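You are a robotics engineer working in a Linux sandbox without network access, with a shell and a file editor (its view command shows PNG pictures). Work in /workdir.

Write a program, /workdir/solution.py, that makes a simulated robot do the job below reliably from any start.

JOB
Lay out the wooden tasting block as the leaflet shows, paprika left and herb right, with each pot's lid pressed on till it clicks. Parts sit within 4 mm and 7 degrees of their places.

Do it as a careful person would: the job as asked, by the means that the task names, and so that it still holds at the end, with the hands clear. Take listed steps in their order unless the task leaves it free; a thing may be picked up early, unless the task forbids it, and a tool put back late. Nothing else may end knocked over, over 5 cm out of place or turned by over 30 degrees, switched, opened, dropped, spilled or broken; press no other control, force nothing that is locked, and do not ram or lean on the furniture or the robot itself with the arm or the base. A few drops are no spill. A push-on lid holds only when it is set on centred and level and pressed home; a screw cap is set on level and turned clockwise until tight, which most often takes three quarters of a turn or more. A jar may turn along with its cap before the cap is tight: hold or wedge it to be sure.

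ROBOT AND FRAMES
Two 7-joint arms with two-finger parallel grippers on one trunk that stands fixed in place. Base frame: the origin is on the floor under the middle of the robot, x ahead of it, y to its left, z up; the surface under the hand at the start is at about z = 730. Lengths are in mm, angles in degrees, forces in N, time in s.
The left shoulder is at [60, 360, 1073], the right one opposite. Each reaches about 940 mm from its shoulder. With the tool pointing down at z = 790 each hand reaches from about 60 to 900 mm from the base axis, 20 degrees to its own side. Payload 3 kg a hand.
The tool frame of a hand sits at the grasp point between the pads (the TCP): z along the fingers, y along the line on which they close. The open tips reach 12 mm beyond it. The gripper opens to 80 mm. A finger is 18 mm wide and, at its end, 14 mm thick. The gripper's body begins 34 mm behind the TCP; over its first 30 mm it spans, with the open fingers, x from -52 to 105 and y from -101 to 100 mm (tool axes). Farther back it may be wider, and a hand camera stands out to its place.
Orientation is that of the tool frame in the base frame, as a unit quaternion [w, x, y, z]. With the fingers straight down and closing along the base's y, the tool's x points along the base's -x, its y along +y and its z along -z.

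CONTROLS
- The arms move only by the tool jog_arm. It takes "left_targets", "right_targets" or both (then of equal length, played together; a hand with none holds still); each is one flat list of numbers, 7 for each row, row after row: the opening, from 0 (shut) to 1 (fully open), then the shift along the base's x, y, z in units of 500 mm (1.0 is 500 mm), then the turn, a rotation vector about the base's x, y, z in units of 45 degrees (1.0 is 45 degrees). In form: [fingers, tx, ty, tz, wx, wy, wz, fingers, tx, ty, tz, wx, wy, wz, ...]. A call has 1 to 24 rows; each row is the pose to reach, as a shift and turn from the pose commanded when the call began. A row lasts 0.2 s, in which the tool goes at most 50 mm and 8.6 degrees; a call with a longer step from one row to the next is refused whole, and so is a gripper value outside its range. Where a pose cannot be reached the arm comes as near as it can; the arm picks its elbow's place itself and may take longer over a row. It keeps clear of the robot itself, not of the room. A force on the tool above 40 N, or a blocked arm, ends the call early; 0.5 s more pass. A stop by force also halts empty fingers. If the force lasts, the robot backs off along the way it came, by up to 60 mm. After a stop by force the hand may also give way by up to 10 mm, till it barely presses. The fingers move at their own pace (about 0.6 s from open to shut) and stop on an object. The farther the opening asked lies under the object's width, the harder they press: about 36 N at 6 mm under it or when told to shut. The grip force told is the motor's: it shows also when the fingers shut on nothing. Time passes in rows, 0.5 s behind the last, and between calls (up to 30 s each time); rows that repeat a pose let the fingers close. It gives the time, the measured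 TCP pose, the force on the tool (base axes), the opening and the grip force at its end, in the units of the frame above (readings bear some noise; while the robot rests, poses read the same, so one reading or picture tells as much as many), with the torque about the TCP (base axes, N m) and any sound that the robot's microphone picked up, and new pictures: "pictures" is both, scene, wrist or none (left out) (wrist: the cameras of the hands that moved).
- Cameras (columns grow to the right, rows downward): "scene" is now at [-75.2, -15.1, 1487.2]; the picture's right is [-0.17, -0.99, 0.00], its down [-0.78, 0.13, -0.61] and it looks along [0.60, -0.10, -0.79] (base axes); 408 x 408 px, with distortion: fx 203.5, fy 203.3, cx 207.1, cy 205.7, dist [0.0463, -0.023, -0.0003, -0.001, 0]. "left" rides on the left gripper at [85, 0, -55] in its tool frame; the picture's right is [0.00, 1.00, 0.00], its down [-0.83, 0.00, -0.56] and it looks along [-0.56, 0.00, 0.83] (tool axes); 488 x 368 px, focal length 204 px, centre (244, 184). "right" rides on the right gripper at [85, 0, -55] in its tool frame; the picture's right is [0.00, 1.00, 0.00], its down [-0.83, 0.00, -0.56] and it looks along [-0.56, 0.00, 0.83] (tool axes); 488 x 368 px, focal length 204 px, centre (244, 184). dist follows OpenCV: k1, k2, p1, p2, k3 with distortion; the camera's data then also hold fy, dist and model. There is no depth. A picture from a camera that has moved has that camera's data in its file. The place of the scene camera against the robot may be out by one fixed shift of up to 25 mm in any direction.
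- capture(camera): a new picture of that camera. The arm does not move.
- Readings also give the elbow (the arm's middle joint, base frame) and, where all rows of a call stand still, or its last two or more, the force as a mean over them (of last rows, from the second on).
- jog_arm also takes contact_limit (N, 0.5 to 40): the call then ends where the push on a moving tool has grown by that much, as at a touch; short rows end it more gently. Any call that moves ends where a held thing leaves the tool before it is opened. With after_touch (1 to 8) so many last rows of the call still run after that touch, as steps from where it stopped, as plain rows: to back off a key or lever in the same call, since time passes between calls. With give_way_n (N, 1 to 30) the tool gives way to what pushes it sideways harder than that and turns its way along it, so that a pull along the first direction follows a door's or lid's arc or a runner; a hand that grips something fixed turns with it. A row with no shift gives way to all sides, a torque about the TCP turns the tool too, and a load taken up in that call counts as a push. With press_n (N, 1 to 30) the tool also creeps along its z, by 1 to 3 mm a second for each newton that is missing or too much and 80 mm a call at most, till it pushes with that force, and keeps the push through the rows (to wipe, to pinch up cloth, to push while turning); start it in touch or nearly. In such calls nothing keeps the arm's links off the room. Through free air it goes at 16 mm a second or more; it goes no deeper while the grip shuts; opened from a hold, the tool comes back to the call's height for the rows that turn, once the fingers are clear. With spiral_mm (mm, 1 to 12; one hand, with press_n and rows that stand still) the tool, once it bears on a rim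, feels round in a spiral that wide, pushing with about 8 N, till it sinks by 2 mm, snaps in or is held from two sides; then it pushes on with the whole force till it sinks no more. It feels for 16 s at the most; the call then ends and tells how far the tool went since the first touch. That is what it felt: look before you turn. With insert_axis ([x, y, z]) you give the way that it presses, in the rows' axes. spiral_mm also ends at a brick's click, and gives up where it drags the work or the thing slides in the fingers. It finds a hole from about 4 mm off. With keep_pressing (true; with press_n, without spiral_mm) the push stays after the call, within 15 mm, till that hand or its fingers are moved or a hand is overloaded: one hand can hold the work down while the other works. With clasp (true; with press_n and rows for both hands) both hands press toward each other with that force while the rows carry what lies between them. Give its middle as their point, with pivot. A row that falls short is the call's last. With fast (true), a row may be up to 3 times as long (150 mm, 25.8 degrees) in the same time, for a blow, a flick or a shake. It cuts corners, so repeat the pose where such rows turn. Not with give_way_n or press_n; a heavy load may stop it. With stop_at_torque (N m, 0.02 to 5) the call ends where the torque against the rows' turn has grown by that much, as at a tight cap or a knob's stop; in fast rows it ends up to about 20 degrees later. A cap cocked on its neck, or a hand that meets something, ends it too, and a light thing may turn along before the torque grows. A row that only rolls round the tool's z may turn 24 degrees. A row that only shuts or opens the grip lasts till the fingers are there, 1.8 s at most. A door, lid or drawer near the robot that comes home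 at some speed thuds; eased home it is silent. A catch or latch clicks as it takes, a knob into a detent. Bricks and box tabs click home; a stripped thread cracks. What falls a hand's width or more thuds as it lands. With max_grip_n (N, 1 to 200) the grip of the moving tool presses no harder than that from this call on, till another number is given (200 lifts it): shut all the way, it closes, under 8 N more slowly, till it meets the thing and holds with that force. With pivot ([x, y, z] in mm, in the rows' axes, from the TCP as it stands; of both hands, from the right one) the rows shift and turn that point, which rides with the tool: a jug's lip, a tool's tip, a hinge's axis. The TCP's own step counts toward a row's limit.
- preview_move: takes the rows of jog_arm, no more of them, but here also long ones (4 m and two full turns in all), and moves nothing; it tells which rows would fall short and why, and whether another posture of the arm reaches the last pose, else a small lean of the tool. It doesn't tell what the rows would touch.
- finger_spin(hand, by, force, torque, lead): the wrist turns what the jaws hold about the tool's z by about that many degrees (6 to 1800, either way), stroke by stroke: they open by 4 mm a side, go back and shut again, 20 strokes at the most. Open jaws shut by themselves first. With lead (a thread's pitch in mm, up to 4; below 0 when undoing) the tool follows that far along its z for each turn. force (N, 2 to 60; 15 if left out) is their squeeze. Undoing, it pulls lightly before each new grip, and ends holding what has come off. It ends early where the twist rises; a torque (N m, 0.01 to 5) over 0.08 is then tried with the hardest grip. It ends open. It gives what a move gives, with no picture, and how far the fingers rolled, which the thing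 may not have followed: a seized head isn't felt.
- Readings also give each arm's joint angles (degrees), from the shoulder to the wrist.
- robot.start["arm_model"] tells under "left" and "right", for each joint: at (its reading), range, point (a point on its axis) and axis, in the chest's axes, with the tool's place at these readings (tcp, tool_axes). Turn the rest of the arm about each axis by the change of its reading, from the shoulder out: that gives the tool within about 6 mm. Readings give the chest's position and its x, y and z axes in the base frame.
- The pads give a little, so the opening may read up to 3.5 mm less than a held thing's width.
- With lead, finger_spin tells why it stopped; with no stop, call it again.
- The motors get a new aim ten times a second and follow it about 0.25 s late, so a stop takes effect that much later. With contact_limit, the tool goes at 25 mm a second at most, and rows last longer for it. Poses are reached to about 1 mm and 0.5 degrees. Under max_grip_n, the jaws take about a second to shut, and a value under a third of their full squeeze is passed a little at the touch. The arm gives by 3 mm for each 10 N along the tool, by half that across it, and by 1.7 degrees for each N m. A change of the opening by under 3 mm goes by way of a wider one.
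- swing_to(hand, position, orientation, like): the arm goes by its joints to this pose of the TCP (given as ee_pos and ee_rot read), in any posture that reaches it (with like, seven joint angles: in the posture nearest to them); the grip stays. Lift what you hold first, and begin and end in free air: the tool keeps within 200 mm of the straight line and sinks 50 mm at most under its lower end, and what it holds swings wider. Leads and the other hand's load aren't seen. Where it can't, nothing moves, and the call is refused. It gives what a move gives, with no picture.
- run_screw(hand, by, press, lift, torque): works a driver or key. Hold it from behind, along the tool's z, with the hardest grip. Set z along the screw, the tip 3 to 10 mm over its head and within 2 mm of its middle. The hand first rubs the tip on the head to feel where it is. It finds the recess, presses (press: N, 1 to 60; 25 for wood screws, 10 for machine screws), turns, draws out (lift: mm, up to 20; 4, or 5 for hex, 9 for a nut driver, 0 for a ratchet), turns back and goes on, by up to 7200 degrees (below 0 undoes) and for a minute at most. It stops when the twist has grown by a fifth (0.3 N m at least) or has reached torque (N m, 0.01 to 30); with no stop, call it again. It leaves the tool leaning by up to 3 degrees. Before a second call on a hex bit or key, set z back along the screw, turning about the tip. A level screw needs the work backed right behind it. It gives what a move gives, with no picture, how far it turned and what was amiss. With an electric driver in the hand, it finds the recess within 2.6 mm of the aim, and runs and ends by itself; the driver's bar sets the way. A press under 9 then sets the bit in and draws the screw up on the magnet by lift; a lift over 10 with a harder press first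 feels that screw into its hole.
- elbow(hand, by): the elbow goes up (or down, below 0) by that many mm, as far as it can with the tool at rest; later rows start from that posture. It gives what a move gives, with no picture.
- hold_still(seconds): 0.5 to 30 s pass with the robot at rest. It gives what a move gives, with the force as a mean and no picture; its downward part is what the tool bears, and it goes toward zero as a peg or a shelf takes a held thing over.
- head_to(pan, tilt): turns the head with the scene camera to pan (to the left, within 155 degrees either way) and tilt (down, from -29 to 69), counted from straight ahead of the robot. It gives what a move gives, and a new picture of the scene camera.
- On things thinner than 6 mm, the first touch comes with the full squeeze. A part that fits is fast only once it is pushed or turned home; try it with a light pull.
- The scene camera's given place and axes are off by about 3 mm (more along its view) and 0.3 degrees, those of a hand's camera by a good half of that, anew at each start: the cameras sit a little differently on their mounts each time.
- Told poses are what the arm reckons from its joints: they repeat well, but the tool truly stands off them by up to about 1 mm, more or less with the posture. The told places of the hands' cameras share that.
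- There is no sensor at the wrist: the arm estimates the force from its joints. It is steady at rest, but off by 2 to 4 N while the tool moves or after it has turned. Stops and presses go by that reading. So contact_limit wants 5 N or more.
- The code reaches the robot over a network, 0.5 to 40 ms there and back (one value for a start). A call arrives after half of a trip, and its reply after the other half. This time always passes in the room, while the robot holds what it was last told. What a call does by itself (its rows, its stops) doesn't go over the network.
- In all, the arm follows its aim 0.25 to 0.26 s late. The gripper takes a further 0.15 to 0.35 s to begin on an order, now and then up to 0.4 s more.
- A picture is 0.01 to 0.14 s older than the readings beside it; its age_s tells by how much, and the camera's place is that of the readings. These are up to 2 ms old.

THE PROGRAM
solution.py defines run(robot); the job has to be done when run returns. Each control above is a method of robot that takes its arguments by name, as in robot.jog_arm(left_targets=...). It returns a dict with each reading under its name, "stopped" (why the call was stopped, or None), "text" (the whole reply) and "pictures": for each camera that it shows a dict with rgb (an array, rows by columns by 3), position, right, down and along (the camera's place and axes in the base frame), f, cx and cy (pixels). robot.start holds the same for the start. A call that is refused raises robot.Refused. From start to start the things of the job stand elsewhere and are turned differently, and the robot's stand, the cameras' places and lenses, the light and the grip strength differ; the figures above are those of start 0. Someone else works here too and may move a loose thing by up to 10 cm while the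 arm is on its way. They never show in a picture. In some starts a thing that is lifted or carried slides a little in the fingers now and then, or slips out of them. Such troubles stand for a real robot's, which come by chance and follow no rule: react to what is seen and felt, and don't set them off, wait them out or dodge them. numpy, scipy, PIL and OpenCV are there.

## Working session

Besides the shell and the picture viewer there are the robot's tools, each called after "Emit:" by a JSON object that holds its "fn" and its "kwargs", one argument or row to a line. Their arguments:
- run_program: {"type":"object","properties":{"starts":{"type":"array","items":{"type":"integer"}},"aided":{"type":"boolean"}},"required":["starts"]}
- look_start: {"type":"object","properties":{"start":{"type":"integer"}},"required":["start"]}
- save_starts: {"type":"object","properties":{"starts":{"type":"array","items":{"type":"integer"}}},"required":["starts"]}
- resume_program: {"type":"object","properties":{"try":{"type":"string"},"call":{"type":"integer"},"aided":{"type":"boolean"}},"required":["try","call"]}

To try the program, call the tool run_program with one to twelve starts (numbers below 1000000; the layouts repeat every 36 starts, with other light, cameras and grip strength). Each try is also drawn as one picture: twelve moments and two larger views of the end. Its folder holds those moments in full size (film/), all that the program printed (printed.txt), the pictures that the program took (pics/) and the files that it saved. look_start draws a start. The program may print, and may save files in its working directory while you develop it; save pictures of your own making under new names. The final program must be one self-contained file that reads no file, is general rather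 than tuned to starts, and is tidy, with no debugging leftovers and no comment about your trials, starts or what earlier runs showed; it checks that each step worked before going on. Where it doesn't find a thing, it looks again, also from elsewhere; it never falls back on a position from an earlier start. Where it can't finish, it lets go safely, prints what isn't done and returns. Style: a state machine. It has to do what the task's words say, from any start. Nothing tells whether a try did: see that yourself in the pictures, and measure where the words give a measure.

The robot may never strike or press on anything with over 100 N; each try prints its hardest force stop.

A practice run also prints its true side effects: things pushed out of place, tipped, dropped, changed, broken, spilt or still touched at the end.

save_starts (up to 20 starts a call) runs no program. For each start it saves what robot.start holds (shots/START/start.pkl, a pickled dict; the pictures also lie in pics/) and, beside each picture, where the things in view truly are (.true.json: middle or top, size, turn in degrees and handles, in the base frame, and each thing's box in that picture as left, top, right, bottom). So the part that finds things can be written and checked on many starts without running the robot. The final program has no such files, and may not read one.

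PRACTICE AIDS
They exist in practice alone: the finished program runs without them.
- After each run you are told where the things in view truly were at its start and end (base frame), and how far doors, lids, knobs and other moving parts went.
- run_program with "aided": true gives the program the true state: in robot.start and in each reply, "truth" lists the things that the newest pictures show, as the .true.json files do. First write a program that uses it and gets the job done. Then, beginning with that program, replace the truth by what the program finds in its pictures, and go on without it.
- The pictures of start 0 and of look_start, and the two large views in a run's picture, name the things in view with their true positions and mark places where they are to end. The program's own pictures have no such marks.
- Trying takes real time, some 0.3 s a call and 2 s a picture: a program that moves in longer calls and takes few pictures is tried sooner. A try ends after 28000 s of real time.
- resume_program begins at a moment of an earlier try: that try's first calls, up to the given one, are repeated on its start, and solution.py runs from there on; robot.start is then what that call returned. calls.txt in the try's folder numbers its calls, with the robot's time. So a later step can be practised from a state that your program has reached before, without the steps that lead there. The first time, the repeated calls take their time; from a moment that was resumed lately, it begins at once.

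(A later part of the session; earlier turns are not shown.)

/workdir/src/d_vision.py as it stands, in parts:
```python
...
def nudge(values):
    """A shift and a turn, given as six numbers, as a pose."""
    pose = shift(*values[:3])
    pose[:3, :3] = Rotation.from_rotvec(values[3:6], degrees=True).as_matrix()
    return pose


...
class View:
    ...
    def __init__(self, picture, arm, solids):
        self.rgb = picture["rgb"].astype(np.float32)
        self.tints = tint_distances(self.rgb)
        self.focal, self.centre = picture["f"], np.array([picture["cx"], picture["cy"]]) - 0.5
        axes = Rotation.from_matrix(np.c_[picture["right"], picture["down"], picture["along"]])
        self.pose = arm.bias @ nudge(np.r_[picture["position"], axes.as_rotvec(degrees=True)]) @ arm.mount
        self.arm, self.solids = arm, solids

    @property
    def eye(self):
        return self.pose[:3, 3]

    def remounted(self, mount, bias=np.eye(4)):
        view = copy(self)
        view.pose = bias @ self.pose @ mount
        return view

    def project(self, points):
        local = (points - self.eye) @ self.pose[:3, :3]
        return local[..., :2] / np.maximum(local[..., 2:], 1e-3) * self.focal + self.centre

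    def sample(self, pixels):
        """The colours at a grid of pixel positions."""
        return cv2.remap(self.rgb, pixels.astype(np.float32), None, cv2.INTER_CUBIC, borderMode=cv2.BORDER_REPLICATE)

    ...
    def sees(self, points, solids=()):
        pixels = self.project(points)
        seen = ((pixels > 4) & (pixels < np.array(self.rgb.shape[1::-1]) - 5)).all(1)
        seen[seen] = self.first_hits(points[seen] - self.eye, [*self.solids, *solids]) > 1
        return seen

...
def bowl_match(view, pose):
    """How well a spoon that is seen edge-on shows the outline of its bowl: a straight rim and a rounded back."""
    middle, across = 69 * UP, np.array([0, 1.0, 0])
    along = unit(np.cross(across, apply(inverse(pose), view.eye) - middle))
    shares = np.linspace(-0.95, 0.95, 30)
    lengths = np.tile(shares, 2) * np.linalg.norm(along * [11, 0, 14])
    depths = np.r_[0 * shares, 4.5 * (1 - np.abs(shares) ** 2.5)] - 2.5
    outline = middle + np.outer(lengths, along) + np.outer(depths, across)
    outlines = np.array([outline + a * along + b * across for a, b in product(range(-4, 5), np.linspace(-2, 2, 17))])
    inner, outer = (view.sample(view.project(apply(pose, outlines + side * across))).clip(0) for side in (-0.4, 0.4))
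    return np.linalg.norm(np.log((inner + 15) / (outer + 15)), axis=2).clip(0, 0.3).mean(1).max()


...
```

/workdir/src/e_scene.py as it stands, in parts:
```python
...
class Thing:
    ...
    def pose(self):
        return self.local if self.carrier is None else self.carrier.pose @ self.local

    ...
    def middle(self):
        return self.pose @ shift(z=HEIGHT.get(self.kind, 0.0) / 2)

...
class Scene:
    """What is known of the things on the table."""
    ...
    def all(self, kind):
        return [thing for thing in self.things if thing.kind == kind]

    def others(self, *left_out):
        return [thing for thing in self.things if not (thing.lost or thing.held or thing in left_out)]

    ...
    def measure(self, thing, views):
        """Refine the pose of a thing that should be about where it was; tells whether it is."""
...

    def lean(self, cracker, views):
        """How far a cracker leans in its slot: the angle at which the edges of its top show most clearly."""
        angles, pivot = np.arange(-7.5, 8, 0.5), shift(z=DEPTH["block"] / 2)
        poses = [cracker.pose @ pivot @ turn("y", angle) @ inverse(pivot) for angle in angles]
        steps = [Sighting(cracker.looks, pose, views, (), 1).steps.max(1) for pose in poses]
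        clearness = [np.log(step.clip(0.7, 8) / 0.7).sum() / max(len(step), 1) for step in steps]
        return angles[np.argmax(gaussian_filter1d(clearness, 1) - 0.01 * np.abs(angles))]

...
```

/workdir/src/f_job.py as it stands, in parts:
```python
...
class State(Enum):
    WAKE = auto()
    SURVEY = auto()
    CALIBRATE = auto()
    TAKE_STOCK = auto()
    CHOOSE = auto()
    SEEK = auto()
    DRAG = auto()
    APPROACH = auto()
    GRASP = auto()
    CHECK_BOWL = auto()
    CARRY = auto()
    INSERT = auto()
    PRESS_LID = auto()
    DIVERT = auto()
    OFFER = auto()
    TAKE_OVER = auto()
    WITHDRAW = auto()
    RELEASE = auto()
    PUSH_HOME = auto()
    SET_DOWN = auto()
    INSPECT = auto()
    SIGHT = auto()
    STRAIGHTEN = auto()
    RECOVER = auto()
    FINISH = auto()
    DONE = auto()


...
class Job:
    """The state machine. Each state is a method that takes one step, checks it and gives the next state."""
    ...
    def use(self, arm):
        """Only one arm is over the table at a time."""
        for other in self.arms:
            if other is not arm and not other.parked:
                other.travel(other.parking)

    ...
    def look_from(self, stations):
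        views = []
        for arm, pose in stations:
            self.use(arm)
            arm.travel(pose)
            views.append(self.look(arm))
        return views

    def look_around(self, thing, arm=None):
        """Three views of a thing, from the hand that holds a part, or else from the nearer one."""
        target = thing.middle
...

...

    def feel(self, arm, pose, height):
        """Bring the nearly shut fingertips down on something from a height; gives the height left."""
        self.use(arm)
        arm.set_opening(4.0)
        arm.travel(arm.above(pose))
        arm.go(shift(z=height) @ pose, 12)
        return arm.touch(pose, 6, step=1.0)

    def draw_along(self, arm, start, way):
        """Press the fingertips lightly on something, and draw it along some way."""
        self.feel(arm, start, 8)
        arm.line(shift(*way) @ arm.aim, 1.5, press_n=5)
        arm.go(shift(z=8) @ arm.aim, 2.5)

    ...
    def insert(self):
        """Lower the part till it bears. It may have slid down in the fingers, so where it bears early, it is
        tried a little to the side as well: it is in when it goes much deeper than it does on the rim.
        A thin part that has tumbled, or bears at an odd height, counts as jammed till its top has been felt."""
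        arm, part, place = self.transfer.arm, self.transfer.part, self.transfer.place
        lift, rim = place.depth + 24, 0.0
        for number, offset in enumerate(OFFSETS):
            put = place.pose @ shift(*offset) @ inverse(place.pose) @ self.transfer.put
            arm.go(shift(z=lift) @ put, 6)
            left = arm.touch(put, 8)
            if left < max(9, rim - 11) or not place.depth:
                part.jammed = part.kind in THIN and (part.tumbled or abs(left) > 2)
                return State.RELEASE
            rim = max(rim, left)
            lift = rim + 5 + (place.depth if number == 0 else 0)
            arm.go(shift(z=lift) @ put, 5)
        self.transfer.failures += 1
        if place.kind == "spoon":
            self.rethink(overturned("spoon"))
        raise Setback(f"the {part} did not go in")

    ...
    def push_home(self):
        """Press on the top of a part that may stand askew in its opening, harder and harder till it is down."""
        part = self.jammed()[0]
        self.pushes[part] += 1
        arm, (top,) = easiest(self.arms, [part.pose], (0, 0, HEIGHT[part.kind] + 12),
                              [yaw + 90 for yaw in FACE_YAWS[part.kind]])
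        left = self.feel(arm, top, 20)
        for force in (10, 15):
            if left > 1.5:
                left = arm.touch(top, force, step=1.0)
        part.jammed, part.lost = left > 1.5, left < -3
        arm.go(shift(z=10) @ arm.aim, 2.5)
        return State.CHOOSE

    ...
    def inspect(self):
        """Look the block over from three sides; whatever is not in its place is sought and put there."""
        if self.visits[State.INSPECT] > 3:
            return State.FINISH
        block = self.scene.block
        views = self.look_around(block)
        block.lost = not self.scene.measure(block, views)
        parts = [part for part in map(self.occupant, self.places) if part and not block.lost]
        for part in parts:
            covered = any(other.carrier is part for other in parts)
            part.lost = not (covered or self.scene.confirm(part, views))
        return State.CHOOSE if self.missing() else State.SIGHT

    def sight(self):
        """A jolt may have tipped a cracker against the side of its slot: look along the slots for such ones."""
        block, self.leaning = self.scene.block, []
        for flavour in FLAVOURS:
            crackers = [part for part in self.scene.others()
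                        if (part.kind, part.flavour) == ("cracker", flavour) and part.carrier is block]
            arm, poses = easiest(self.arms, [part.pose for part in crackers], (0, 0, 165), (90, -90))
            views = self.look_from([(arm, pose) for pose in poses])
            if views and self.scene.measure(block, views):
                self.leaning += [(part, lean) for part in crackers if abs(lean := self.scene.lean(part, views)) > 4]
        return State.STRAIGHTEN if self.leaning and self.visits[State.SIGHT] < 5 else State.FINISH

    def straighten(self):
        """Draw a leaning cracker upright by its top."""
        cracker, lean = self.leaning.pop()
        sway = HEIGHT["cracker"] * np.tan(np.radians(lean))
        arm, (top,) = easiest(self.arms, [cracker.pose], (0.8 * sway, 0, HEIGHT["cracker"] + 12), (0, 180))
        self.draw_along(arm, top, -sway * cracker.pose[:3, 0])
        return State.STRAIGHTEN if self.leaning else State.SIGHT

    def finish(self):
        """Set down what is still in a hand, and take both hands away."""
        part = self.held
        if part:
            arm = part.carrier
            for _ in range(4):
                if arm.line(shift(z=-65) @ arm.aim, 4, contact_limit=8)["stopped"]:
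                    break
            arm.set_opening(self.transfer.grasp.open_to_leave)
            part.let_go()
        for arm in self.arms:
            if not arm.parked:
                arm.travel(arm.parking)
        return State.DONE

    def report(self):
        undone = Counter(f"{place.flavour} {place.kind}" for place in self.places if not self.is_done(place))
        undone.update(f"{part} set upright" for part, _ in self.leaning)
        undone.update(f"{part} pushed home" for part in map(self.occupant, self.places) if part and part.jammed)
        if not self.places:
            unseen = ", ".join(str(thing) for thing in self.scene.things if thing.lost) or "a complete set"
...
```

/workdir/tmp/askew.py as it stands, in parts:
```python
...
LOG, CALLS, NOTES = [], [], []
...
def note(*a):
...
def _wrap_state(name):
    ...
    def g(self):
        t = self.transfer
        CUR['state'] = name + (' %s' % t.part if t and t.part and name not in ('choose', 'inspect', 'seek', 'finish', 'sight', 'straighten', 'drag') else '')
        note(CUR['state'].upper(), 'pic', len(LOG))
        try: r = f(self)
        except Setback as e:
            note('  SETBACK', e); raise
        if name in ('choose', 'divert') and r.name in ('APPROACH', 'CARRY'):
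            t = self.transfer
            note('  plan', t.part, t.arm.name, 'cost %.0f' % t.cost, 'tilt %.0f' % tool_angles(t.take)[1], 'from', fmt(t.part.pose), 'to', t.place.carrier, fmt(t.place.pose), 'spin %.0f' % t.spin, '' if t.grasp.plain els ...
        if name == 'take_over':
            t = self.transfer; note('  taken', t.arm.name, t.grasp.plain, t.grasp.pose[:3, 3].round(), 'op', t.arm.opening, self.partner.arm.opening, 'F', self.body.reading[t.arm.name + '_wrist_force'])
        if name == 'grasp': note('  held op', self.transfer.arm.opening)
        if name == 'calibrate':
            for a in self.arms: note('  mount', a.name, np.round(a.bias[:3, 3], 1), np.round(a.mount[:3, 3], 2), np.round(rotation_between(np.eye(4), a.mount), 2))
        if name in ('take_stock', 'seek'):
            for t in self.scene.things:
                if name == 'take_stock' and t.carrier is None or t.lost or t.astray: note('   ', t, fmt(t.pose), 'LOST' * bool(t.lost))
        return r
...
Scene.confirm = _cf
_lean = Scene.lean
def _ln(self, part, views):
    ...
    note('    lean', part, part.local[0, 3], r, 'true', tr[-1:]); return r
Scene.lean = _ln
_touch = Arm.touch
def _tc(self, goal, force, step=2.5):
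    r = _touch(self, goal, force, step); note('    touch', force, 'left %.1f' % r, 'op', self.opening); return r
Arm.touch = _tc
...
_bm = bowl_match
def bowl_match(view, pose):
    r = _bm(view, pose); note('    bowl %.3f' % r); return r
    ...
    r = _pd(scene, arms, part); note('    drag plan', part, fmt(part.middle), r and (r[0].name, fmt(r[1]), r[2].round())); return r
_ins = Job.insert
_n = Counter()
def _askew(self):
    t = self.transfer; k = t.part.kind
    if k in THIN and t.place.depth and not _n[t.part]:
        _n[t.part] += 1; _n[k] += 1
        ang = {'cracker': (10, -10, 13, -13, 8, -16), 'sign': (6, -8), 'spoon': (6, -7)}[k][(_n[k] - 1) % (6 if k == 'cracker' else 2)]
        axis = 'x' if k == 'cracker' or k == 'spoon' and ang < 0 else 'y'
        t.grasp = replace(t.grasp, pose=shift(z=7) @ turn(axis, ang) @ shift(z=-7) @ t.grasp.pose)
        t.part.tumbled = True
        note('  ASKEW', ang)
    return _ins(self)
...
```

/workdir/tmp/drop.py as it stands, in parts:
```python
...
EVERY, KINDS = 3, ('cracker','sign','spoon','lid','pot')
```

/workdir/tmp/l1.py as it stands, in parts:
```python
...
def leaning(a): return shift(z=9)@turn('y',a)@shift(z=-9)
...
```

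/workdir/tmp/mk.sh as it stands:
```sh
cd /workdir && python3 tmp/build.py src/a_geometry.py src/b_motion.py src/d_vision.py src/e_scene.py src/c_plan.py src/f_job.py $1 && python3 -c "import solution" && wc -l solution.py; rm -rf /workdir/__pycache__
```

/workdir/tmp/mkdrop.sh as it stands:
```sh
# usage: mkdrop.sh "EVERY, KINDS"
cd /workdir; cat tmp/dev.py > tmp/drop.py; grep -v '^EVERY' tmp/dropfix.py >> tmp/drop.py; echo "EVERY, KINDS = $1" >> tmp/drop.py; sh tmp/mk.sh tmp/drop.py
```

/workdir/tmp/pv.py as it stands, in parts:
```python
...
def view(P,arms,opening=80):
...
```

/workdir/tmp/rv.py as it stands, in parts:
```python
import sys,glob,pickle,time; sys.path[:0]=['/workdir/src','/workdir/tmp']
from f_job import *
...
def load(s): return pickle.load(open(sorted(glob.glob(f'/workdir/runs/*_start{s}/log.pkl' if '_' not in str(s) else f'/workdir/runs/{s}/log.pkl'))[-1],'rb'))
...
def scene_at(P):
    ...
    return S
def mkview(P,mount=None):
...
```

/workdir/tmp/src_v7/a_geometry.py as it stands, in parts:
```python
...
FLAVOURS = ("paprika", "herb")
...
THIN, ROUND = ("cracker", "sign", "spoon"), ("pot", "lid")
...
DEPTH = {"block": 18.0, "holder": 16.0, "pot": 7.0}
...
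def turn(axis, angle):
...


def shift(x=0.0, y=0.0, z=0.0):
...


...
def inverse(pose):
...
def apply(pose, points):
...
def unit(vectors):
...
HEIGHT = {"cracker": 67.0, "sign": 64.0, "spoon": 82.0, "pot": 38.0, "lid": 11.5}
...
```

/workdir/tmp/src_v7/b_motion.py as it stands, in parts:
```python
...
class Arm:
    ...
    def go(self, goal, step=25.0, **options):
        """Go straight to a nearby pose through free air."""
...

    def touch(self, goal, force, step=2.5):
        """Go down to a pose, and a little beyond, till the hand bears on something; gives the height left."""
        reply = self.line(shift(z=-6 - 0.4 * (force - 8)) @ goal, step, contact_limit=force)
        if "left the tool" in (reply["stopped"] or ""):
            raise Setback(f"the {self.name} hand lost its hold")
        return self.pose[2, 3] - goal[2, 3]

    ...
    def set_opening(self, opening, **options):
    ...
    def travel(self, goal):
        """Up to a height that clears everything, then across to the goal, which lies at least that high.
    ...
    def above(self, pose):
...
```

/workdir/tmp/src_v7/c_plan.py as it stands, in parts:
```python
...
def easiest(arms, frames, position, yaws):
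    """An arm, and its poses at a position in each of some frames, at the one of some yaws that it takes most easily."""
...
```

```bash
cd /workdir; cat > tmp/ed2.py <<'E'
def sub(p,*pairs):
    s=open(p).read()
    for a,b in pairs:
        assert s.count(a)==1,(p,a,s.count(a))
        s=s.replace(a,b)
    open(p,'w').write(s)
E
python3 - <<'E'
import sys; sys.path.insert(0,'/workdir/tmp')
from ed2 import sub
sub('src/b_motion.py',
('''    def touch(self, goal, force, step=2.5):''','''    def touch(self, goal, force, step=2.5, beyond=6.0):'''),
('''shift(z=-6 - 0.4 * (force - 8)) @ goal''','''shift(z=-beyond - 0.4 * (force - 8)) @ goal'''))
sub('src/d_vision.py',
('''def bowl_match(view, pose):''','''def contrast(view, pixels, others):
    """How much the colours differ between two grids of pixel positions, up to what a clear edge gives."""
    ratios = (view.sample(pixels).clip(0) + 15) / (view.sample(others).clip(0) + 15)
    return np.linalg.norm(np.log(ratios), axis=2).clip(0, 0.3)


def rim_match(view, poses, solids):
    """For each of some nearly equal poses of a spoon, how well the rim of its bowl shows there."""
    angles = np.linspace(0, 2 * np.pi, 36, endpoint=False)
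    rim = np.c_[11 * np.cos(angles), np.full_like(angles, -2.5), 69 + 14 * np.sin(angles)]
    points = np.array([apply(pose, rim) for pose in poses])
    pixels = view.project(points)
    across = 0.7 * unit(np.roll(pixels, 1, 1) - np.roll(pixels, -1, 1))[..., ::-1] * [1, -1]
    return contrast(view, pixels - across, pixels + across) @ view.sees(points.mean(0), solids)


def bowl_match(view, pose):'''),
('''    inner, outer = (view.sample(view.project(apply(pose, outlines + side * across))).clip(0) for side in (-0.4, 0.4))
    return np.linalg.norm(np.log((inner + 15) / (outer + 15)), axis=2).clip(0, 0.3).mean(1).max()
''','''    inner, outer = (view.project(apply(pose, outlines + side * across)) for side in (-0.4, 0.4))
    return contrast(view, inner, outer).mean(1).max()
'''))
sub('src/e_scene.py',
('''    def lean(self, cracker, views):
        """How far a cracker leans in its slot: the angle at which the edges of its top show most clearly."""
        angles, pivot = np.arange(-7.5, 8, 0.5), shift(z=DEPTH["block"] / 2)
        poses = [cracker.pose @ pivot @ turn("y", angle) @ inverse(pivot) for angle in angles]
''','''    def spoon_lean(self, spoon, views):
        """How far a spoon leans in its hole, along x and y: the angles at which its bowl shows most clearly."""
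        angles = np.array([pair for pair in product(range(-7, 8), repeat=2) if np.hypot(*pair) < 7.5])
        poses, solids = [spoon.leaning(*pair) for pair in angles], self.solids(spoon)
        clearness = sum(rim_match(view, poses, solids) for view in views)
        return angles[np.argmax(clearness * (1 - 0.025 * np.hypot(*angles.T)))]

    def cracker_lean(self, cracker, views):
        """How far a cracker leans in its slot: the angle at which the edges of its top show most clearly."""
        angles = np.arange(-7.5, 8, 0.5)
        poses = [cracker.leaning(angle, 0) for angle in angles]
'''),
('''    @property
    def held(self):
        return isinstance(self.carrier, Arm)
''','''    def leaning(self, x, y):
        """The pose of a part that leans by these angles in its opening in the block."""
        pivot = shift(z=DEPTH["block"] / 2)
        return self.pose @ pivot @ nudge([0, 0, 0, -y, x, 0]) @ inverse(pivot)

    @property
    def held(self):
        return isinstance(self.carrier, Arm)
'''))
sub('src/f_job.py',
('''    STRAIGHTEN = auto()
''','''    STRAIGHTEN = auto()
    CENTRE = auto()
'''),
('''    def feel(self, arm, pose, height):
        """Bring the nearly shut fingertips down on something from a height; gives the height left."""
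        self.use(arm)
        arm.set_opening(4.0)
        arm.travel(arm.above(pose))
        arm.go(shift(z=height) @ pose, 12)
        return arm.touch(pose, 6, step=1.0)
''','''    def hover(self, arm, pose, height, opening=4.0):
        """Bring an empty hand to a height over a pose."""
        self.use(arm)
        arm.set_opening(opening)
        arm.travel(arm.above(pose))
        arm.go(shift(z=height) @ pose, 12)
'''),
('''        self.feel(arm, start, 8)
''','''        self.hover(arm, start, 8)
        arm.touch(start, 6, step=1.0)
'''),
('''            left = arm.touch(put, 8)
            if left < max(9, rim - 11) or not place.depth:
                part.jammed = part.kind in THIN and (part.tumbled or abs(left) > 2)
''','''            left = arm.touch(put, 8, beyond=1.5 if place.depth else 6.0)
            if left < max(9, rim - 11) or not place.depth:
                part.jammed = part.kind in THIN and (part.tumbled or left > 2)
'''),
('''or bears at an odd height, counts as jammed till its top has been felt."""''','''or still bears early, counts as jammed till its top has been felt."""'''),
('''        left = self.feel(arm, top, 20)
        for force in (10, 15):
            if left > 1.5:
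                left = arm.touch(top, force, step=1.0)
        part.jammed, part.lost = left > 1.5, left < -3
''','''        self.hover(arm, top, 20)
        part.jammed = all(arm.touch(top, force, step=1.0, beyond=1.5) > 1.5 for force in (6, 10, 15))
'''),
('''        if self.visits[State.INSPECT] > 3:
            return State.FINISH
        block = self.scene.block
        views = self.look_around(block)
''','''        if self.visits[State.INSPECT] > 3 + self.visits[State.SIGHT]:
            return State.FINISH
        block = self.scene.block
        self.views = views = self.look_around(block)
'''))
s=open('src/f_job.py').read()
a=s.index('    def sight(self):'); b=s.index('    def finish(self):')
s=s[:a]+'''    def sight(self):
        """A jolt may have tipped a cracker or spoon against the side of its opening: look along the slots for them."""
        block, self.leaning = self.scene.block, []
        seated = [part for part in self.scene.others() if part.carrier is block]
        for flavour in FLAVOURS:
            crackers = [part for part in seated if (part.kind, part.flavour) == ("cracker", flavour)]
            arm, poses = easiest(self.arms, [part.pose for part in crackers], (0, 0, 165), (90, -90))
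            views = self.look_from([(arm, pose) for pose in poses])
            if views and self.scene.measure(block, views):
                self.views = self.views + views
                self.leaning += [(part, self.scene.cracker_lean(part, views)) for part in crackers]
        self.leaning += [(part, self.scene.spoon_lean(part, self.views)) for part in seated if part.kind == "spoon"]
        self.leaning = [(part, lean) for part, lean in self.leaning if np.linalg.norm(lean) > 4]
        return self.next_righting() if self.leaning and self.visits[State.SIGHT] < 6 else State.FINISH

    def next_righting(self):
        if not self.leaning:
            return State.INSPECT
        return State.CENTRE if self.leaning[0][0].kind == "spoon" else State.STRAIGHTEN

    def straighten(self):
        """Draw a leaning cracker upright by its top."""
        cracker, lean = self.leaning.pop(0)
        sway = HEIGHT["cracker"] * np.tan(np.radians(lean))
        arm, (top,) = easiest(self.arms, [cracker.pose], (0.8 * sway, 0, HEIGHT["cracker"] + 12), (0, 180))
        self.draw_along(arm, top, -sway * cracker.pose[:3, 0])
        return self.next_righting()

    def centre(self):
        """Bring the fingers up to both sides of a leaning spoon's bowl, so that it comes to stand upright."""
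        spoon, (x, y) = self.leaning.pop(0)
        yaws, gap = ((90, 270), 23.0) if abs(x) > abs(y) else ((0, 180), 9.0)
        arm, (pose,) = easiest(self.arms, [spoon.pose], (0, 0, 69), yaws)
        self.hover(arm, pose, 32, gap + 24)
        arm.go(pose, 4, contact_limit=8)
        for opening in (gap + 6, gap, gap + 24):
            arm.set_opening(opening)
        return self.next_righting()

'''+s[b:]
open('src/f_job.py','w').write(s)
sub('tmp/dev.py',
('''_lean = Scene.lean''','''_lean = Scene.cracker_lean'''),
('''Scene.lean = _ln''','''Scene.cracker_lean = _ln
_slean = Scene.spoon_lean
def _sl(self, part, views):
    r = _slean(self, part, views); tr = [x['tilt'] for P in LOG[-9:] for x in P.get('truth') or [] if 'spoon' in x['name'] and np.linalg.norm(x['centre'] - part.middle[:3, 3]) < 8]
    note('    lean', part, part.local[0, 3], r, 'true', tr[-1:]); return r
Scene.spoon_lean = _sl'''),
('''def _tc(self, goal, force, step=2.5):
    r = _touch(self, goal, force, step);''','''def _tc(self, goal, force, step=2.5, **k):
    r = _touch(self, goal, force, step, **k);'''),
("'straighten', 'drag')","'straighten', 'drag', 'centre')"))
E
cat > tmp/k13.py <<'E'
import sys; sys.path[:0]=['/workdir/tmp']
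from rv import *
D=pickle.load(open('/workdir/tmp/insp.pkl','rb')); res=[]
for name,ins,sig in D:
    if not sig: continue
    S=scene_at(sig[-1]); V=[mkview(P) for P in ins+sig]
    for t in S.all('spoon'):
        tr=[x for P in ins+sig for x in P['truth'] if 'spoon' in x['name'] and np.linalg.norm(x['centre']-t.middle[:3,3])<9]
        if t.carrier is S.block and tr: res.append((tr[0]['tilt'],S.spoon_lean(t,V).tolist(),name))
print(len(res),[r for r in res if r[0] or np.hypot(*r[1])>2.5])
E
(cd tmp; python3 k13.py)
python3 - <<'E'
s=open('/workdir/tmp/askew.py').read(); tail=s[s.index('_ins = Job.insert'):]
tail=tail.replace("if k in THIN and t.place.depth","if k in KINDS and t.place.depth").replace("'spoon': (6, -7)","'spoon': (7, -7)")
open('/workdir/tmp/askew_tail.py','w').write(tail)
E
(cat tmp/dev.py tmp/askew_tail.py; echo "KINDS = ('spoon',)") > tmp/askew.py; sh tmp/mk.sh tmp/askew.py
```

```text
52 [(0, [0, 4], '033_start283'), (6, [-6, 1], '033_start287'), (5, [-4, 2], '034_start227'), (6, [6, -1], '045_start303'), (6, [1, 6], '045_start303'), (7, [3, 6], '045_start305'), (6, [1, 6], '045_start316')]
2277 solution.py
```

Emit:
{"fn": "run_program", "kwargs": {
  "starts": [316,303,312,287],
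  "aided": true
}}

```text
start 316: the program ran to its end; ended at 783 s after 538 calls; force stops 0; side effects: none; picture: runs/046_start316/film.png
truly, at the start (base frame, mm): tasting block middle [603.0, -120.0, 752.0], turned -170.0 degrees; paprika cracker middle [670.0, -345.0, 777.0], turned -90.0 degrees; paprika cracker middle [669.0, 127.0, 777.0], turned -90.0 degrees; paprika cracker middle [670.0, -401.0, 777.0], turned -90.0 degrees; paprika dip pot middle [783.0, 34.0, 759.0], turned -76.0 degrees; tasting spoon middle [651.0, 21.0, 785.0], turned -90.0 degrees; paprika sign middle [688.0, -446.0, 776.0], turned -90.0 degrees; herb cracker middle [669.0, 155.0, 777.0], turned -90.0 degrees; herb cracker middle [670.0, -373.0, 777.0], turned -90.0 degrees; herb cracker middle [669.0, 99.0, 777.0], turned -90.0 degrees; herb dip pot middle [823.0, -333.0, 759.0], turned -77.0 degrees; tasting spoon middle [652.0, -479.0, 785.0], turned -90.0 degrees; herb sign middle [687.0, 54.0, 776.0], turned -90.0 degrees; orange pot lid middle [765.0, -509.0, 746.0], turned -46.0 degrees; green pot lid middle [848.0, 114.0, 746.0], turned -71.0 degrees; slotted holder middle [670.0, -412.0, 750.0], turned -90.0 degrees
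truly, at the end (base frame, mm): tasting block middle [604.0, -120.0, 752.0], turned -170.0 degrees; paprika cracker middle [658.0, -146.0, 779.0], turned -170.0 degrees; paprika cracker middle [631.0, -151.0, 779.0], turned -170.0 degrees; paprika cracker middle [683.0, -141.0, 779.0], turned -170.0 degrees; paprika dip pot middle [641.0, -75.0, 765.0], turned -117.0 degrees; tasting spoon middle [700.0, -64.0, 787.0], turned -170.0 degrees; paprika sign middle [716.0, -136.0, 778.0], turned -170.0 degrees; herb cracker middle [587.0, -159.0, 779.0], turned -170.0 degrees; herb cracker middle [537.0, -167.0, 779.0], turned -170.0 degrees; herb cracker middle [562.0, -164.0, 779.0], turned -170.0 degrees; herb dip pot middle [553.0, -91.0, 765.0], turned 25.0 degrees; herb sign middle [504.0, -174.0, 778.0], turned -170.0 degrees; orange pot lid middle [641.0, -75.0, 783.0], turned 61.0 degrees; green pot lid middle [553.0, -91.0, 783.0], turned -96.0 degrees; slotted holder middle [670.0, -412.0, 750.0], turned -90.0 degrees; red cloth middle [739.0, -664.0, 735.0], its own corners [[874.0, -594.0, 731.0], [867.0, -739.0, 731.0], [617.0, -765.0, 731.0], [609.0, -628.0, 731.0]], 56% lying open
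GRASP: the left hand was stopped: stopped in row 5 (left hand): the held thing left the tool; the commanded pose is now the measured one
CARRY: the right arm was stopped: stopped (right hand): the held thing left the tool; the commanded pose is now the measured one
Done: every part is in its place, and both lids clicked.

start 303: the program ran to its end; ended at 883 s after 594 calls; force stops 0; side effects: none; picture: runs/046_start303/film.png
truly, at the start (base frame, mm): tasting block middle [705.0, -96.0, 752.0], turned -92.0 degrees; paprika cracker middle [659.0, -288.0, 777.0], turned -91.0 degrees; paprika cracker middle [669.0, 184.0, 777.0], turned -91.0 degrees; paprika cracker middle [658.0, -344.0, 777.0], turned -91.0 degrees; paprika dip pot middle [748.0, 95.0, 759.0], turned -56.0 degrees; tasting spoon middle [649.0, 78.0, 785.0], turned -91.0 degrees; paprika sign middle [675.0, -389.0, 776.0], turned -91.0 degrees; herb cracker middle [670.0, 212.0, 777.0], turned -91.0 degrees; herb cracker middle [658.0, -316.0, 777.0], turned -91.0 degrees; herb cracker middle [669.0, 156.0, 777.0], turned -91.0 degrees; herb dip pot middle [835.0, -219.0, 759.0], turned -31.0 degrees; tasting spoon middle [638.0, -422.0, 785.0], turned -91.0 degrees; herb sign middle [686.0, 110.0, 776.0], turned -91.0 degrees; orange pot lid middle [748.0, -399.0, 746.0], turned -133.0 degrees; green pot lid middle [888.0, 169.0, 746.0], turned 96.0 degrees; slotted holder middle [657.0, -355.0, 750.0], turned -91.0 degrees
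truly, at the end (base frame, mm): tasting block middle [705.0, -96.0, 752.0], turned -92.0 degrees; paprika cracker middle [742.0, -75.0, 779.0], turned -92.0 degrees; paprika cracker middle [743.0, -24.0, 779.0], turned -92.0 degrees; paprika cracker middle [742.0, -50.0, 779.0], turned -92.0 degrees; paprika dip pot middle [668.0, -50.0, 765.0], turned 81.0 degrees; tasting spoon middle [670.0, 12.0, 787.0], turned -94.0 degrees; paprika sign middle [744.0, 10.0, 778.0], turned 88.0 degrees; herb cracker middle [737.0, -172.0, 779.0], turned -92.0 degrees; herb cracker middle [739.0, -120.0, 779.0], turned -92.0 degrees; herb cracker middle [738.0, -145.0, 779.0], turned -92.0 degrees; herb dip pot middle [666.0, -140.0, 765.0], turned 9.0 degrees; tasting spoon middle [663.0, -199.0, 787.0], turned -92.0 degrees; herb sign middle [737.0, -206.0, 778.0], turned -92.0 degrees; orange pot lid middle [668.0, -50.0, 783.0], turned -118.0 degrees; green pot lid middle [666.0, -140.0, 783.0], turned 85.0 degrees; slotted holder middle [657.0, -355.0, 750.0], turned -91.0 degrees
CARRY: the right arm was stopped: stopped (right hand): the held thing left the tool; the commanded pose is now the measured one
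Done: every part is in its place, and both lids clicked.

start 312: the program ran to its end; ended at 623 s after 442 calls; force stops 0; side effects: none; picture: runs/046_start312/film.png
truly, at the start (base frame, mm): tasting block middle [555.0, -155.0, 752.0], turned 5.0 degrees; paprika cracker middle [625.0, -343.0, 777.0], turned -90.0 degrees; paprika cracker middle [625.0, 129.0, 777.0], turned -90.0 degrees; paprika cracker middle [625.0, -399.0, 777.0], turned -90.0 degrees; paprika dip pot middle [742.0, -60.0, 759.0], turned -64.0 degrees; tasting spoon middle [607.0, 23.0, 785.0], turned -90.0 degrees; paprika sign middle [643.0, -444.0, 776.0], turned -90.0 degrees; herb cracker middle [625.0, 157.0, 777.0], turned -90.0 degrees; herb cracker middle [625.0, -371.0, 777.0], turned -90.0 degrees; herb cracker middle [625.0, 101.0, 777.0], turned -90.0 degrees; herb dip pot middle [715.0, -339.0, 759.0], turned -14.0 degrees; tasting spoon middle [607.0, -477.0, 785.0], turned -90.0 degrees; herb sign middle [643.0, 56.0, 776.0], turned -90.0 degrees; orange pot lid middle [805.0, -389.0, 746.0], turned -152.0 degrees; green pot lid middle [737.0, 79.0, 746.0], turned 85.0 degrees; slotted holder middle [625.0, 90.0, 750.0], turned -90.0 degrees
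truly, at the end (base frame, mm): tasting block middle [555.0, -155.0, 752.0], turned 5.0 degrees; paprika cracker middle [531.0, -122.0, 779.0], turned 5.0 degrees; paprika cracker middle [479.0, -126.0, 779.0], turned 5.0 degrees; paprika cracker middle [505.0, -125.0, 779.0], turned 5.0 degrees; paprika dip pot middle [514.0, -196.0, 765.0], turned -143.0 degrees; tasting spoon middle [452.0, -203.0, 787.0], turned 4.0 degrees; paprika sign middle [444.0, -130.0, 778.0], turned 5.0 degrees; herb cracker middle [575.0, -118.0, 779.0], turned 5.0 degrees; herb cracker middle [601.0, -116.0, 779.0], turned 5.0 degrees; herb cracker middle [627.0, -113.0, 779.0], turned 5.0 degrees; herb dip pot middle [604.0, -189.0, 765.0], turned -88.0 degrees; tasting spoon middle [663.0, -184.0, 787.0], turned 6.0 degrees; herb sign middle [660.0, -109.0, 778.0], turned 5.0 degrees; orange pot lid middle [514.0, -196.0, 783.0], turned -70.0 degrees; green pot lid middle [604.0, -189.0, 783.0], turned 48.0 degrees; slotted holder middle [625.0, -410.0, 750.0], turned -90.0 degrees
Done: every part is in its place, and both lids clicked.

start 287: the program ran to its end; ended at 691 s after 499 calls; force stops 0; side effects: none; picture: runs/046_start287/film.png
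truly, at the start (base frame, mm): tasting block middle [486.0, -46.0, 752.0], turned -175.0 degrees; paprika cracker middle [541.0, -276.0, 777.0], turned -93.0 degrees; paprika cracker middle [566.0, 195.0, 777.0], turned -93.0 degrees; paprika cracker middle [538.0, -332.0, 777.0], turned -93.0 degrees; paprika dip pot middle [692.0, 66.0, 759.0], turned -114.0 degrees; tasting spoon middle [542.0, 90.0, 785.0], turned -93.0 degrees; paprika sign middle [553.0, -378.0, 776.0], turned -93.0 degrees; herb cracker middle [568.0, 223.0, 777.0], turned -93.0 degrees; herb cracker middle [539.0, -304.0, 777.0], turned -93.0 degrees; herb cracker middle [565.0, 167.0, 777.0], turned -93.0 degrees; herb dip pot middle [733.0, -245.0, 759.0], turned 6.0 degrees; tasting spoon middle [515.0, -409.0, 785.0], turned -93.0 degrees; herb sign middle [580.0, 121.0, 776.0], turned -93.0 degrees; orange pot lid middle [743.0, -332.0, 746.0], turned 5.0 degrees; green pot lid middle [666.0, 161.0, 746.0], turned 146.0 degrees; slotted holder middle [564.0, 156.0, 750.0], turned -93.0 degrees
truly, at the end (base frame, mm): tasting block middle [486.0, -46.0, 752.0], turned -175.0 degrees; paprika cracker middle [564.0, -73.0, 779.0], turned -175.0 degrees; paprika cracker middle [510.0, -78.0, 779.0], turned -175.0 degrees; paprika cracker middle [538.0, -75.0, 779.0], turned -175.0 degrees; paprika dip pot middle [529.0, -5.0, 765.0], turned -66.0 degrees; tasting spoon middle [587.0, 1.0, 787.0], turned -175.0 degrees; paprika sign middle [597.0, -72.0, 778.0], turned -175.0 degrees; herb cracker middle [468.0, -82.0, 779.0], turned -175.0 degrees; herb cracker middle [442.0, -85.0, 779.0], turned -175.0 degrees; herb cracker middle [416.0, -86.0, 779.0], turned -175.0 degrees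; herb dip pot middle [439.0, -13.0, 765.0], turned 86.0 degrees; herb sign middle [382.0, -91.0, 778.0], turned -175.0 degrees; orange pot lid middle [529.0, -5.0, 783.0], turned 85.0 degrees; green pot lid middle [439.0, -13.0, 783.0], turned 105.0 degrees; slotted holder middle [537.0, -343.0, 750.0], turned -93.0 degrees; red cloth middle [640.0, -614.0, 735.0], its own corners [[775.0, -543.0, 731.0], [768.0, -689.0, 731.0], [517.0, -714.0, 731.0], [510.0, -578.0, 731.0]], 56% lying open
Done: every part is in its place, and both lids clicked.
```

```bash
cd /workdir; for s in 316 303 312 287; do echo == $s; grep -E "ASKEW|PUSH_HOME|before|after|SETBACK|STRAIGHTEN|CENTRE|SIGHT|lean |bowl" runs/046_start$s/notes.txt | sed 's/^ *[0-9.]* #[0-9]* *//; s/ op [0-9.]*//; s/ pic [0-9]*//; s/ cracker / /; s/lean //' | tr '\n' ';' | sed 's/ASKEW/\nASKEW/g; s/SIGHT/\nSIGHT/g' | cut -c1-420; echo; done; grep -h -A1 "INSERT" runs/046_*/notes.txt | grep touch | awk '{printf "%s ", $6}'
```

```text
== 316
before [ 658. -146.  779.] [([657.0, -146.0, 779.0], 0)];PUSH_HOME PAPRIKA CRACKER;after [([657.0, -146.0, 779.0], 0)] False False;before [ 683. -141.  780.] [([682.0, -141.0, 779.0], 0)];PUSH_HOME PAPRIKA CRACKER;after [([682.0, -141.0, 779.0], 0)] False False;SETBACK the left hand was stopped: stopped in row 5 (left hand): the held thing left the tool; the commanded pose is now the measured one;SETBACK the right ar
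ASKEW 7;before [699. -64. 787.] [([696.0, -66.0, 787.0], 6)];PUSH_HOME SPOON;after [([696.0, -66.0, 787.0], 6)] False False;
ASKEW -7;before [ 495. -101.  787.] [([495.0, -100.0, 787.0], 0)];PUSH_HOME SPOON;after [([495.0, -100.0, 787.0], 0)] False False;
SIGHT;paprika -48.0 -0.5 true [0];paprika -74.0 0.0 true [0];paprika -22.0 0.5 true [0];herb 74.0 -2.5 true [0];herb 22.0 -5.0 true [7];herb 48.0 1.5 true [0];spoon 104.0 [0 0] true [0];spoon -104.0 [2 1] true [2];STRAIGHTEN;
SIGHT;paprika -48.0 -1.0 true [0];paprika -74.0 0.0 true [0];paprika -22.0 0.5 true [0];herb 74.0 -2.5 true [0];herb 22.0 2.5 true [0];herb 48.0 1.5 true [0];spoon 104.0 [0 0] true [0];spoon -104.0 [0 0] true [0];

== 303
SETBACK the right arm was stopped: stopped (right hand): the held thing left the tool; the commanded pose is now the measured one;before [744.  10. 778.] [([745.0, 10.0, 778.0], 2)];PUSH_HOME PAPRIKA SIGN;after [([743.0, 10.0, 778.0], 0)] False False;
ASKEW 7;before [672.   8. 787.] [([671.0, 12.0, 787.0], 4)];PUSH_HOME SPOON;after [([670.0, 12.0, 787.0], 5)] False False;
ASKEW -7;before [ 664. -199.  787.] [([667.0, -199.0, 787.0], 6)];PUSH_HOME SPOON;after [([667.0, -199.0, 787.0], 6)] False False;
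SIGHT;paprika -22.0 4.5 true [4];paprika -48.0 0.0 true [0];paprika -74.0 0.0 true [0];herb 22.0 2.5 true [0];herb 74.0 -5.5 true [7];herb 48.0 1.0 true [0];spoon 104.0 [1 6] true [6];spoon -104.0 [-1 -3] true [5];STRAIGHTEN;STRAIGHTEN;CENTRE;
SIGHT;paprika -22.0 0.0 true [0];paprika -48.0 0.0 true [0];paprika -74.0 0.0 true [0];herb 22.0 2.5 true [0];herb 74.0 -0.5 true [0];herb 48.0 1.0 true [0];spoon 104.0 [ 0 -1] true [0];spoon -104.0 [ 0 -3] true [5];

== 312

ASKEW 7;before [ 456. -202.  787.] [([452.0, -204.0, 787.0], 6)];PUSH_HOME SPOON;after [([452.0, -203.0, 787.0], 6)] False False;
ASKEW -7;before [ 662. -182.  787.] [([663.0, -184.0, 787.0], 0)];PUSH_HOME SPOON;after [([663.0, -184.0, 787.0], 0)] False False;
SIGHT;paprika -22.0 0.5 true [0];paprika -48.0 0.5 true [0];paprika -74.0 0.0 true [0];herb 48.0 0.5 true [0];herb 22.0 2.0 true [0];herb 74.0 0.0 true [0];spoon 104.0 [ 0 -1] true [0];spoon -104.0 [-3  0] true [6];

== 287

ASKEW 7;before [588.   1. 787.] [([587.0, 1.0, 787.0], 0)];PUSH_HOME SPOON;after [([587.0, 1.0, 787.0], 0)] False False;
ASKEW -7;before [381. -18. 787.] [([380.0, -21.0, 787.0], 6)];PUSH_HOME SPOON;after [([380.0, -21.0, 787.0], 6)] False False;
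SIGHT;paprika -74.0 -1.0 true [0];paprika -48.0 -1.0 true [0];paprika -22.0 -7.0 true [7];herb 48.0 0.0 true [0];herb 22.0 0.0 true [0];herb 74.0 -0.5 true [0];spoon 104.0 [-1  6] true [6];spoon -104.0 [0 1] true [0];STRAIGHTEN;CENTRE;
SIGHT;paprika -74.0 -0.5 true [0];paprika -48.0 -1.0 true [0];paprika -22.0 -6.0 true [6];herb 48.0 -0.5 true [0];herb 22.0 0.0 true [0];herb 74.0 -1.0 true [0];spoon 104.0 [0 0] true [0];spoon -104.0 [0 1] true [0];STRAIGHTEN;
SIGHT;paprika -74.0 -1.0 true [0];paprika -48.0 -0.5 true [0];paprika -22.0 0.5 true [0];herb 48.0 0.0 true [0];herb 22.0 0.0 true [0];herb 74.0 -1.0 true [0];spoon 104.0 [0 0] true [0];spoon -104.0 [0 1] true [0];

-0.5 0.1 0.2 0.7 -0.1 -0.8 0.4 -1.3 0.3 0.6 1.5 -0.9 -0.3 0.1 -0.0 -0.9 -0.0 0.3 16.0 0.6 -0.0 0.8 0.1 1.9 0.0 -0.6 -1.3 0.6 -0.5 0.2 11.9 17.8 0.9 0.3 -0.6 0.6 -0.1 4.1 6.9 -0.8 -0.2 -0.8 -0.1 -1.0 0.3 0.5 0.2 -0.8 
```

```bash
cd /workdir; ls src tmp | head -150; cat tmp/mk.sh; wc -l src/*.py
```

```text
src:
a_geometry.py
b_motion.py
c_plan.py
d_vision.py
e_scene.py
f_job.py

tmp:
aided1.py
an.py
askew.py
askew_tail.py
b1.py
build.py
c1.py
c2.py
c_019_start19.pkl
c_019_start3.pkl
c_019_start4.pkl
c_019_start6.pkl
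c_019_start7.pkl
c_019_start8.pkl
ca.py
cal0.py
cl.py
col.py
cols.pkl
d1.py
d2.py
d3.py
d4.py
d5.py
d6.py
d7.py
d8.py
dev.py
dragfix.py
drop.py
dropfix.py
e1.py
e2.py
e3.py
e4.py
e5.py
ed.py
ed2.py
endv.py
ev.py
f0.py
final_v1.py
final_v2.py
g1.py
g2.py
g3.py
g4.py
g5.py
geo.py
gv.py
h1.py
ikfit.py
insp.pkl
k1.py
k10.py
k11.py
k12.py
k13.py
k2.py
k3.py
k4.py
k5.py
k6.py
k7.py
k8.py
k9.py
l1.py
l2.py
lastv.png
lastv.py
lib.py
m.py
mk.sh
mkdrop.sh
mounts.pkl
mv.py
nn.sh
o1.txt
o2.txt
off.py
p0.py
p1.py
p2.py
p3.py
p4.py
p5.py
p6.py
p7.py
p8.py
p9.py
probe.py
pv.py
q1.py
q2.pkl
q2.py
r1.py
r2.py
r3.py
res.py
res1.py
rv.py
s0_left.png
s0_right.png
s1.py
s2.py
s3.py
s4.py
s5.py
s6.py
scenes0.png
scenes1.png
scenes2.png
solution_030.py
sp1.py
sp2.py
sp3.py
sp4.py
sp5.py
sp6.py
sp7.py
spoons.pkl
src_v1
src_v2
src_v3
src_v4
src_v5
src_v6
src_v7
st.py
st2.py
sv.py
t1.py
t2.py
t3.py
t4.py
t5.py
t6.py
t7.py
t8.py
t9.py
tip.py
cd /workdir && python3 tmp/build.py src/a_geometry.py src/b_motion.py src/d_vision.py src/e_scene.py src/c_plan.py src/f_job.py $1 && python3 -c "import solution" && wc -l solution.py; rm -rf /workdir/__pycache__
   288 src/a_geometry.py
   202 src/b_motion.py
   351 src/c_plan.py
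   457 src/d_vision.py
   303 src/e_scene.py
   554 src/f_job.py
  2155 total
```

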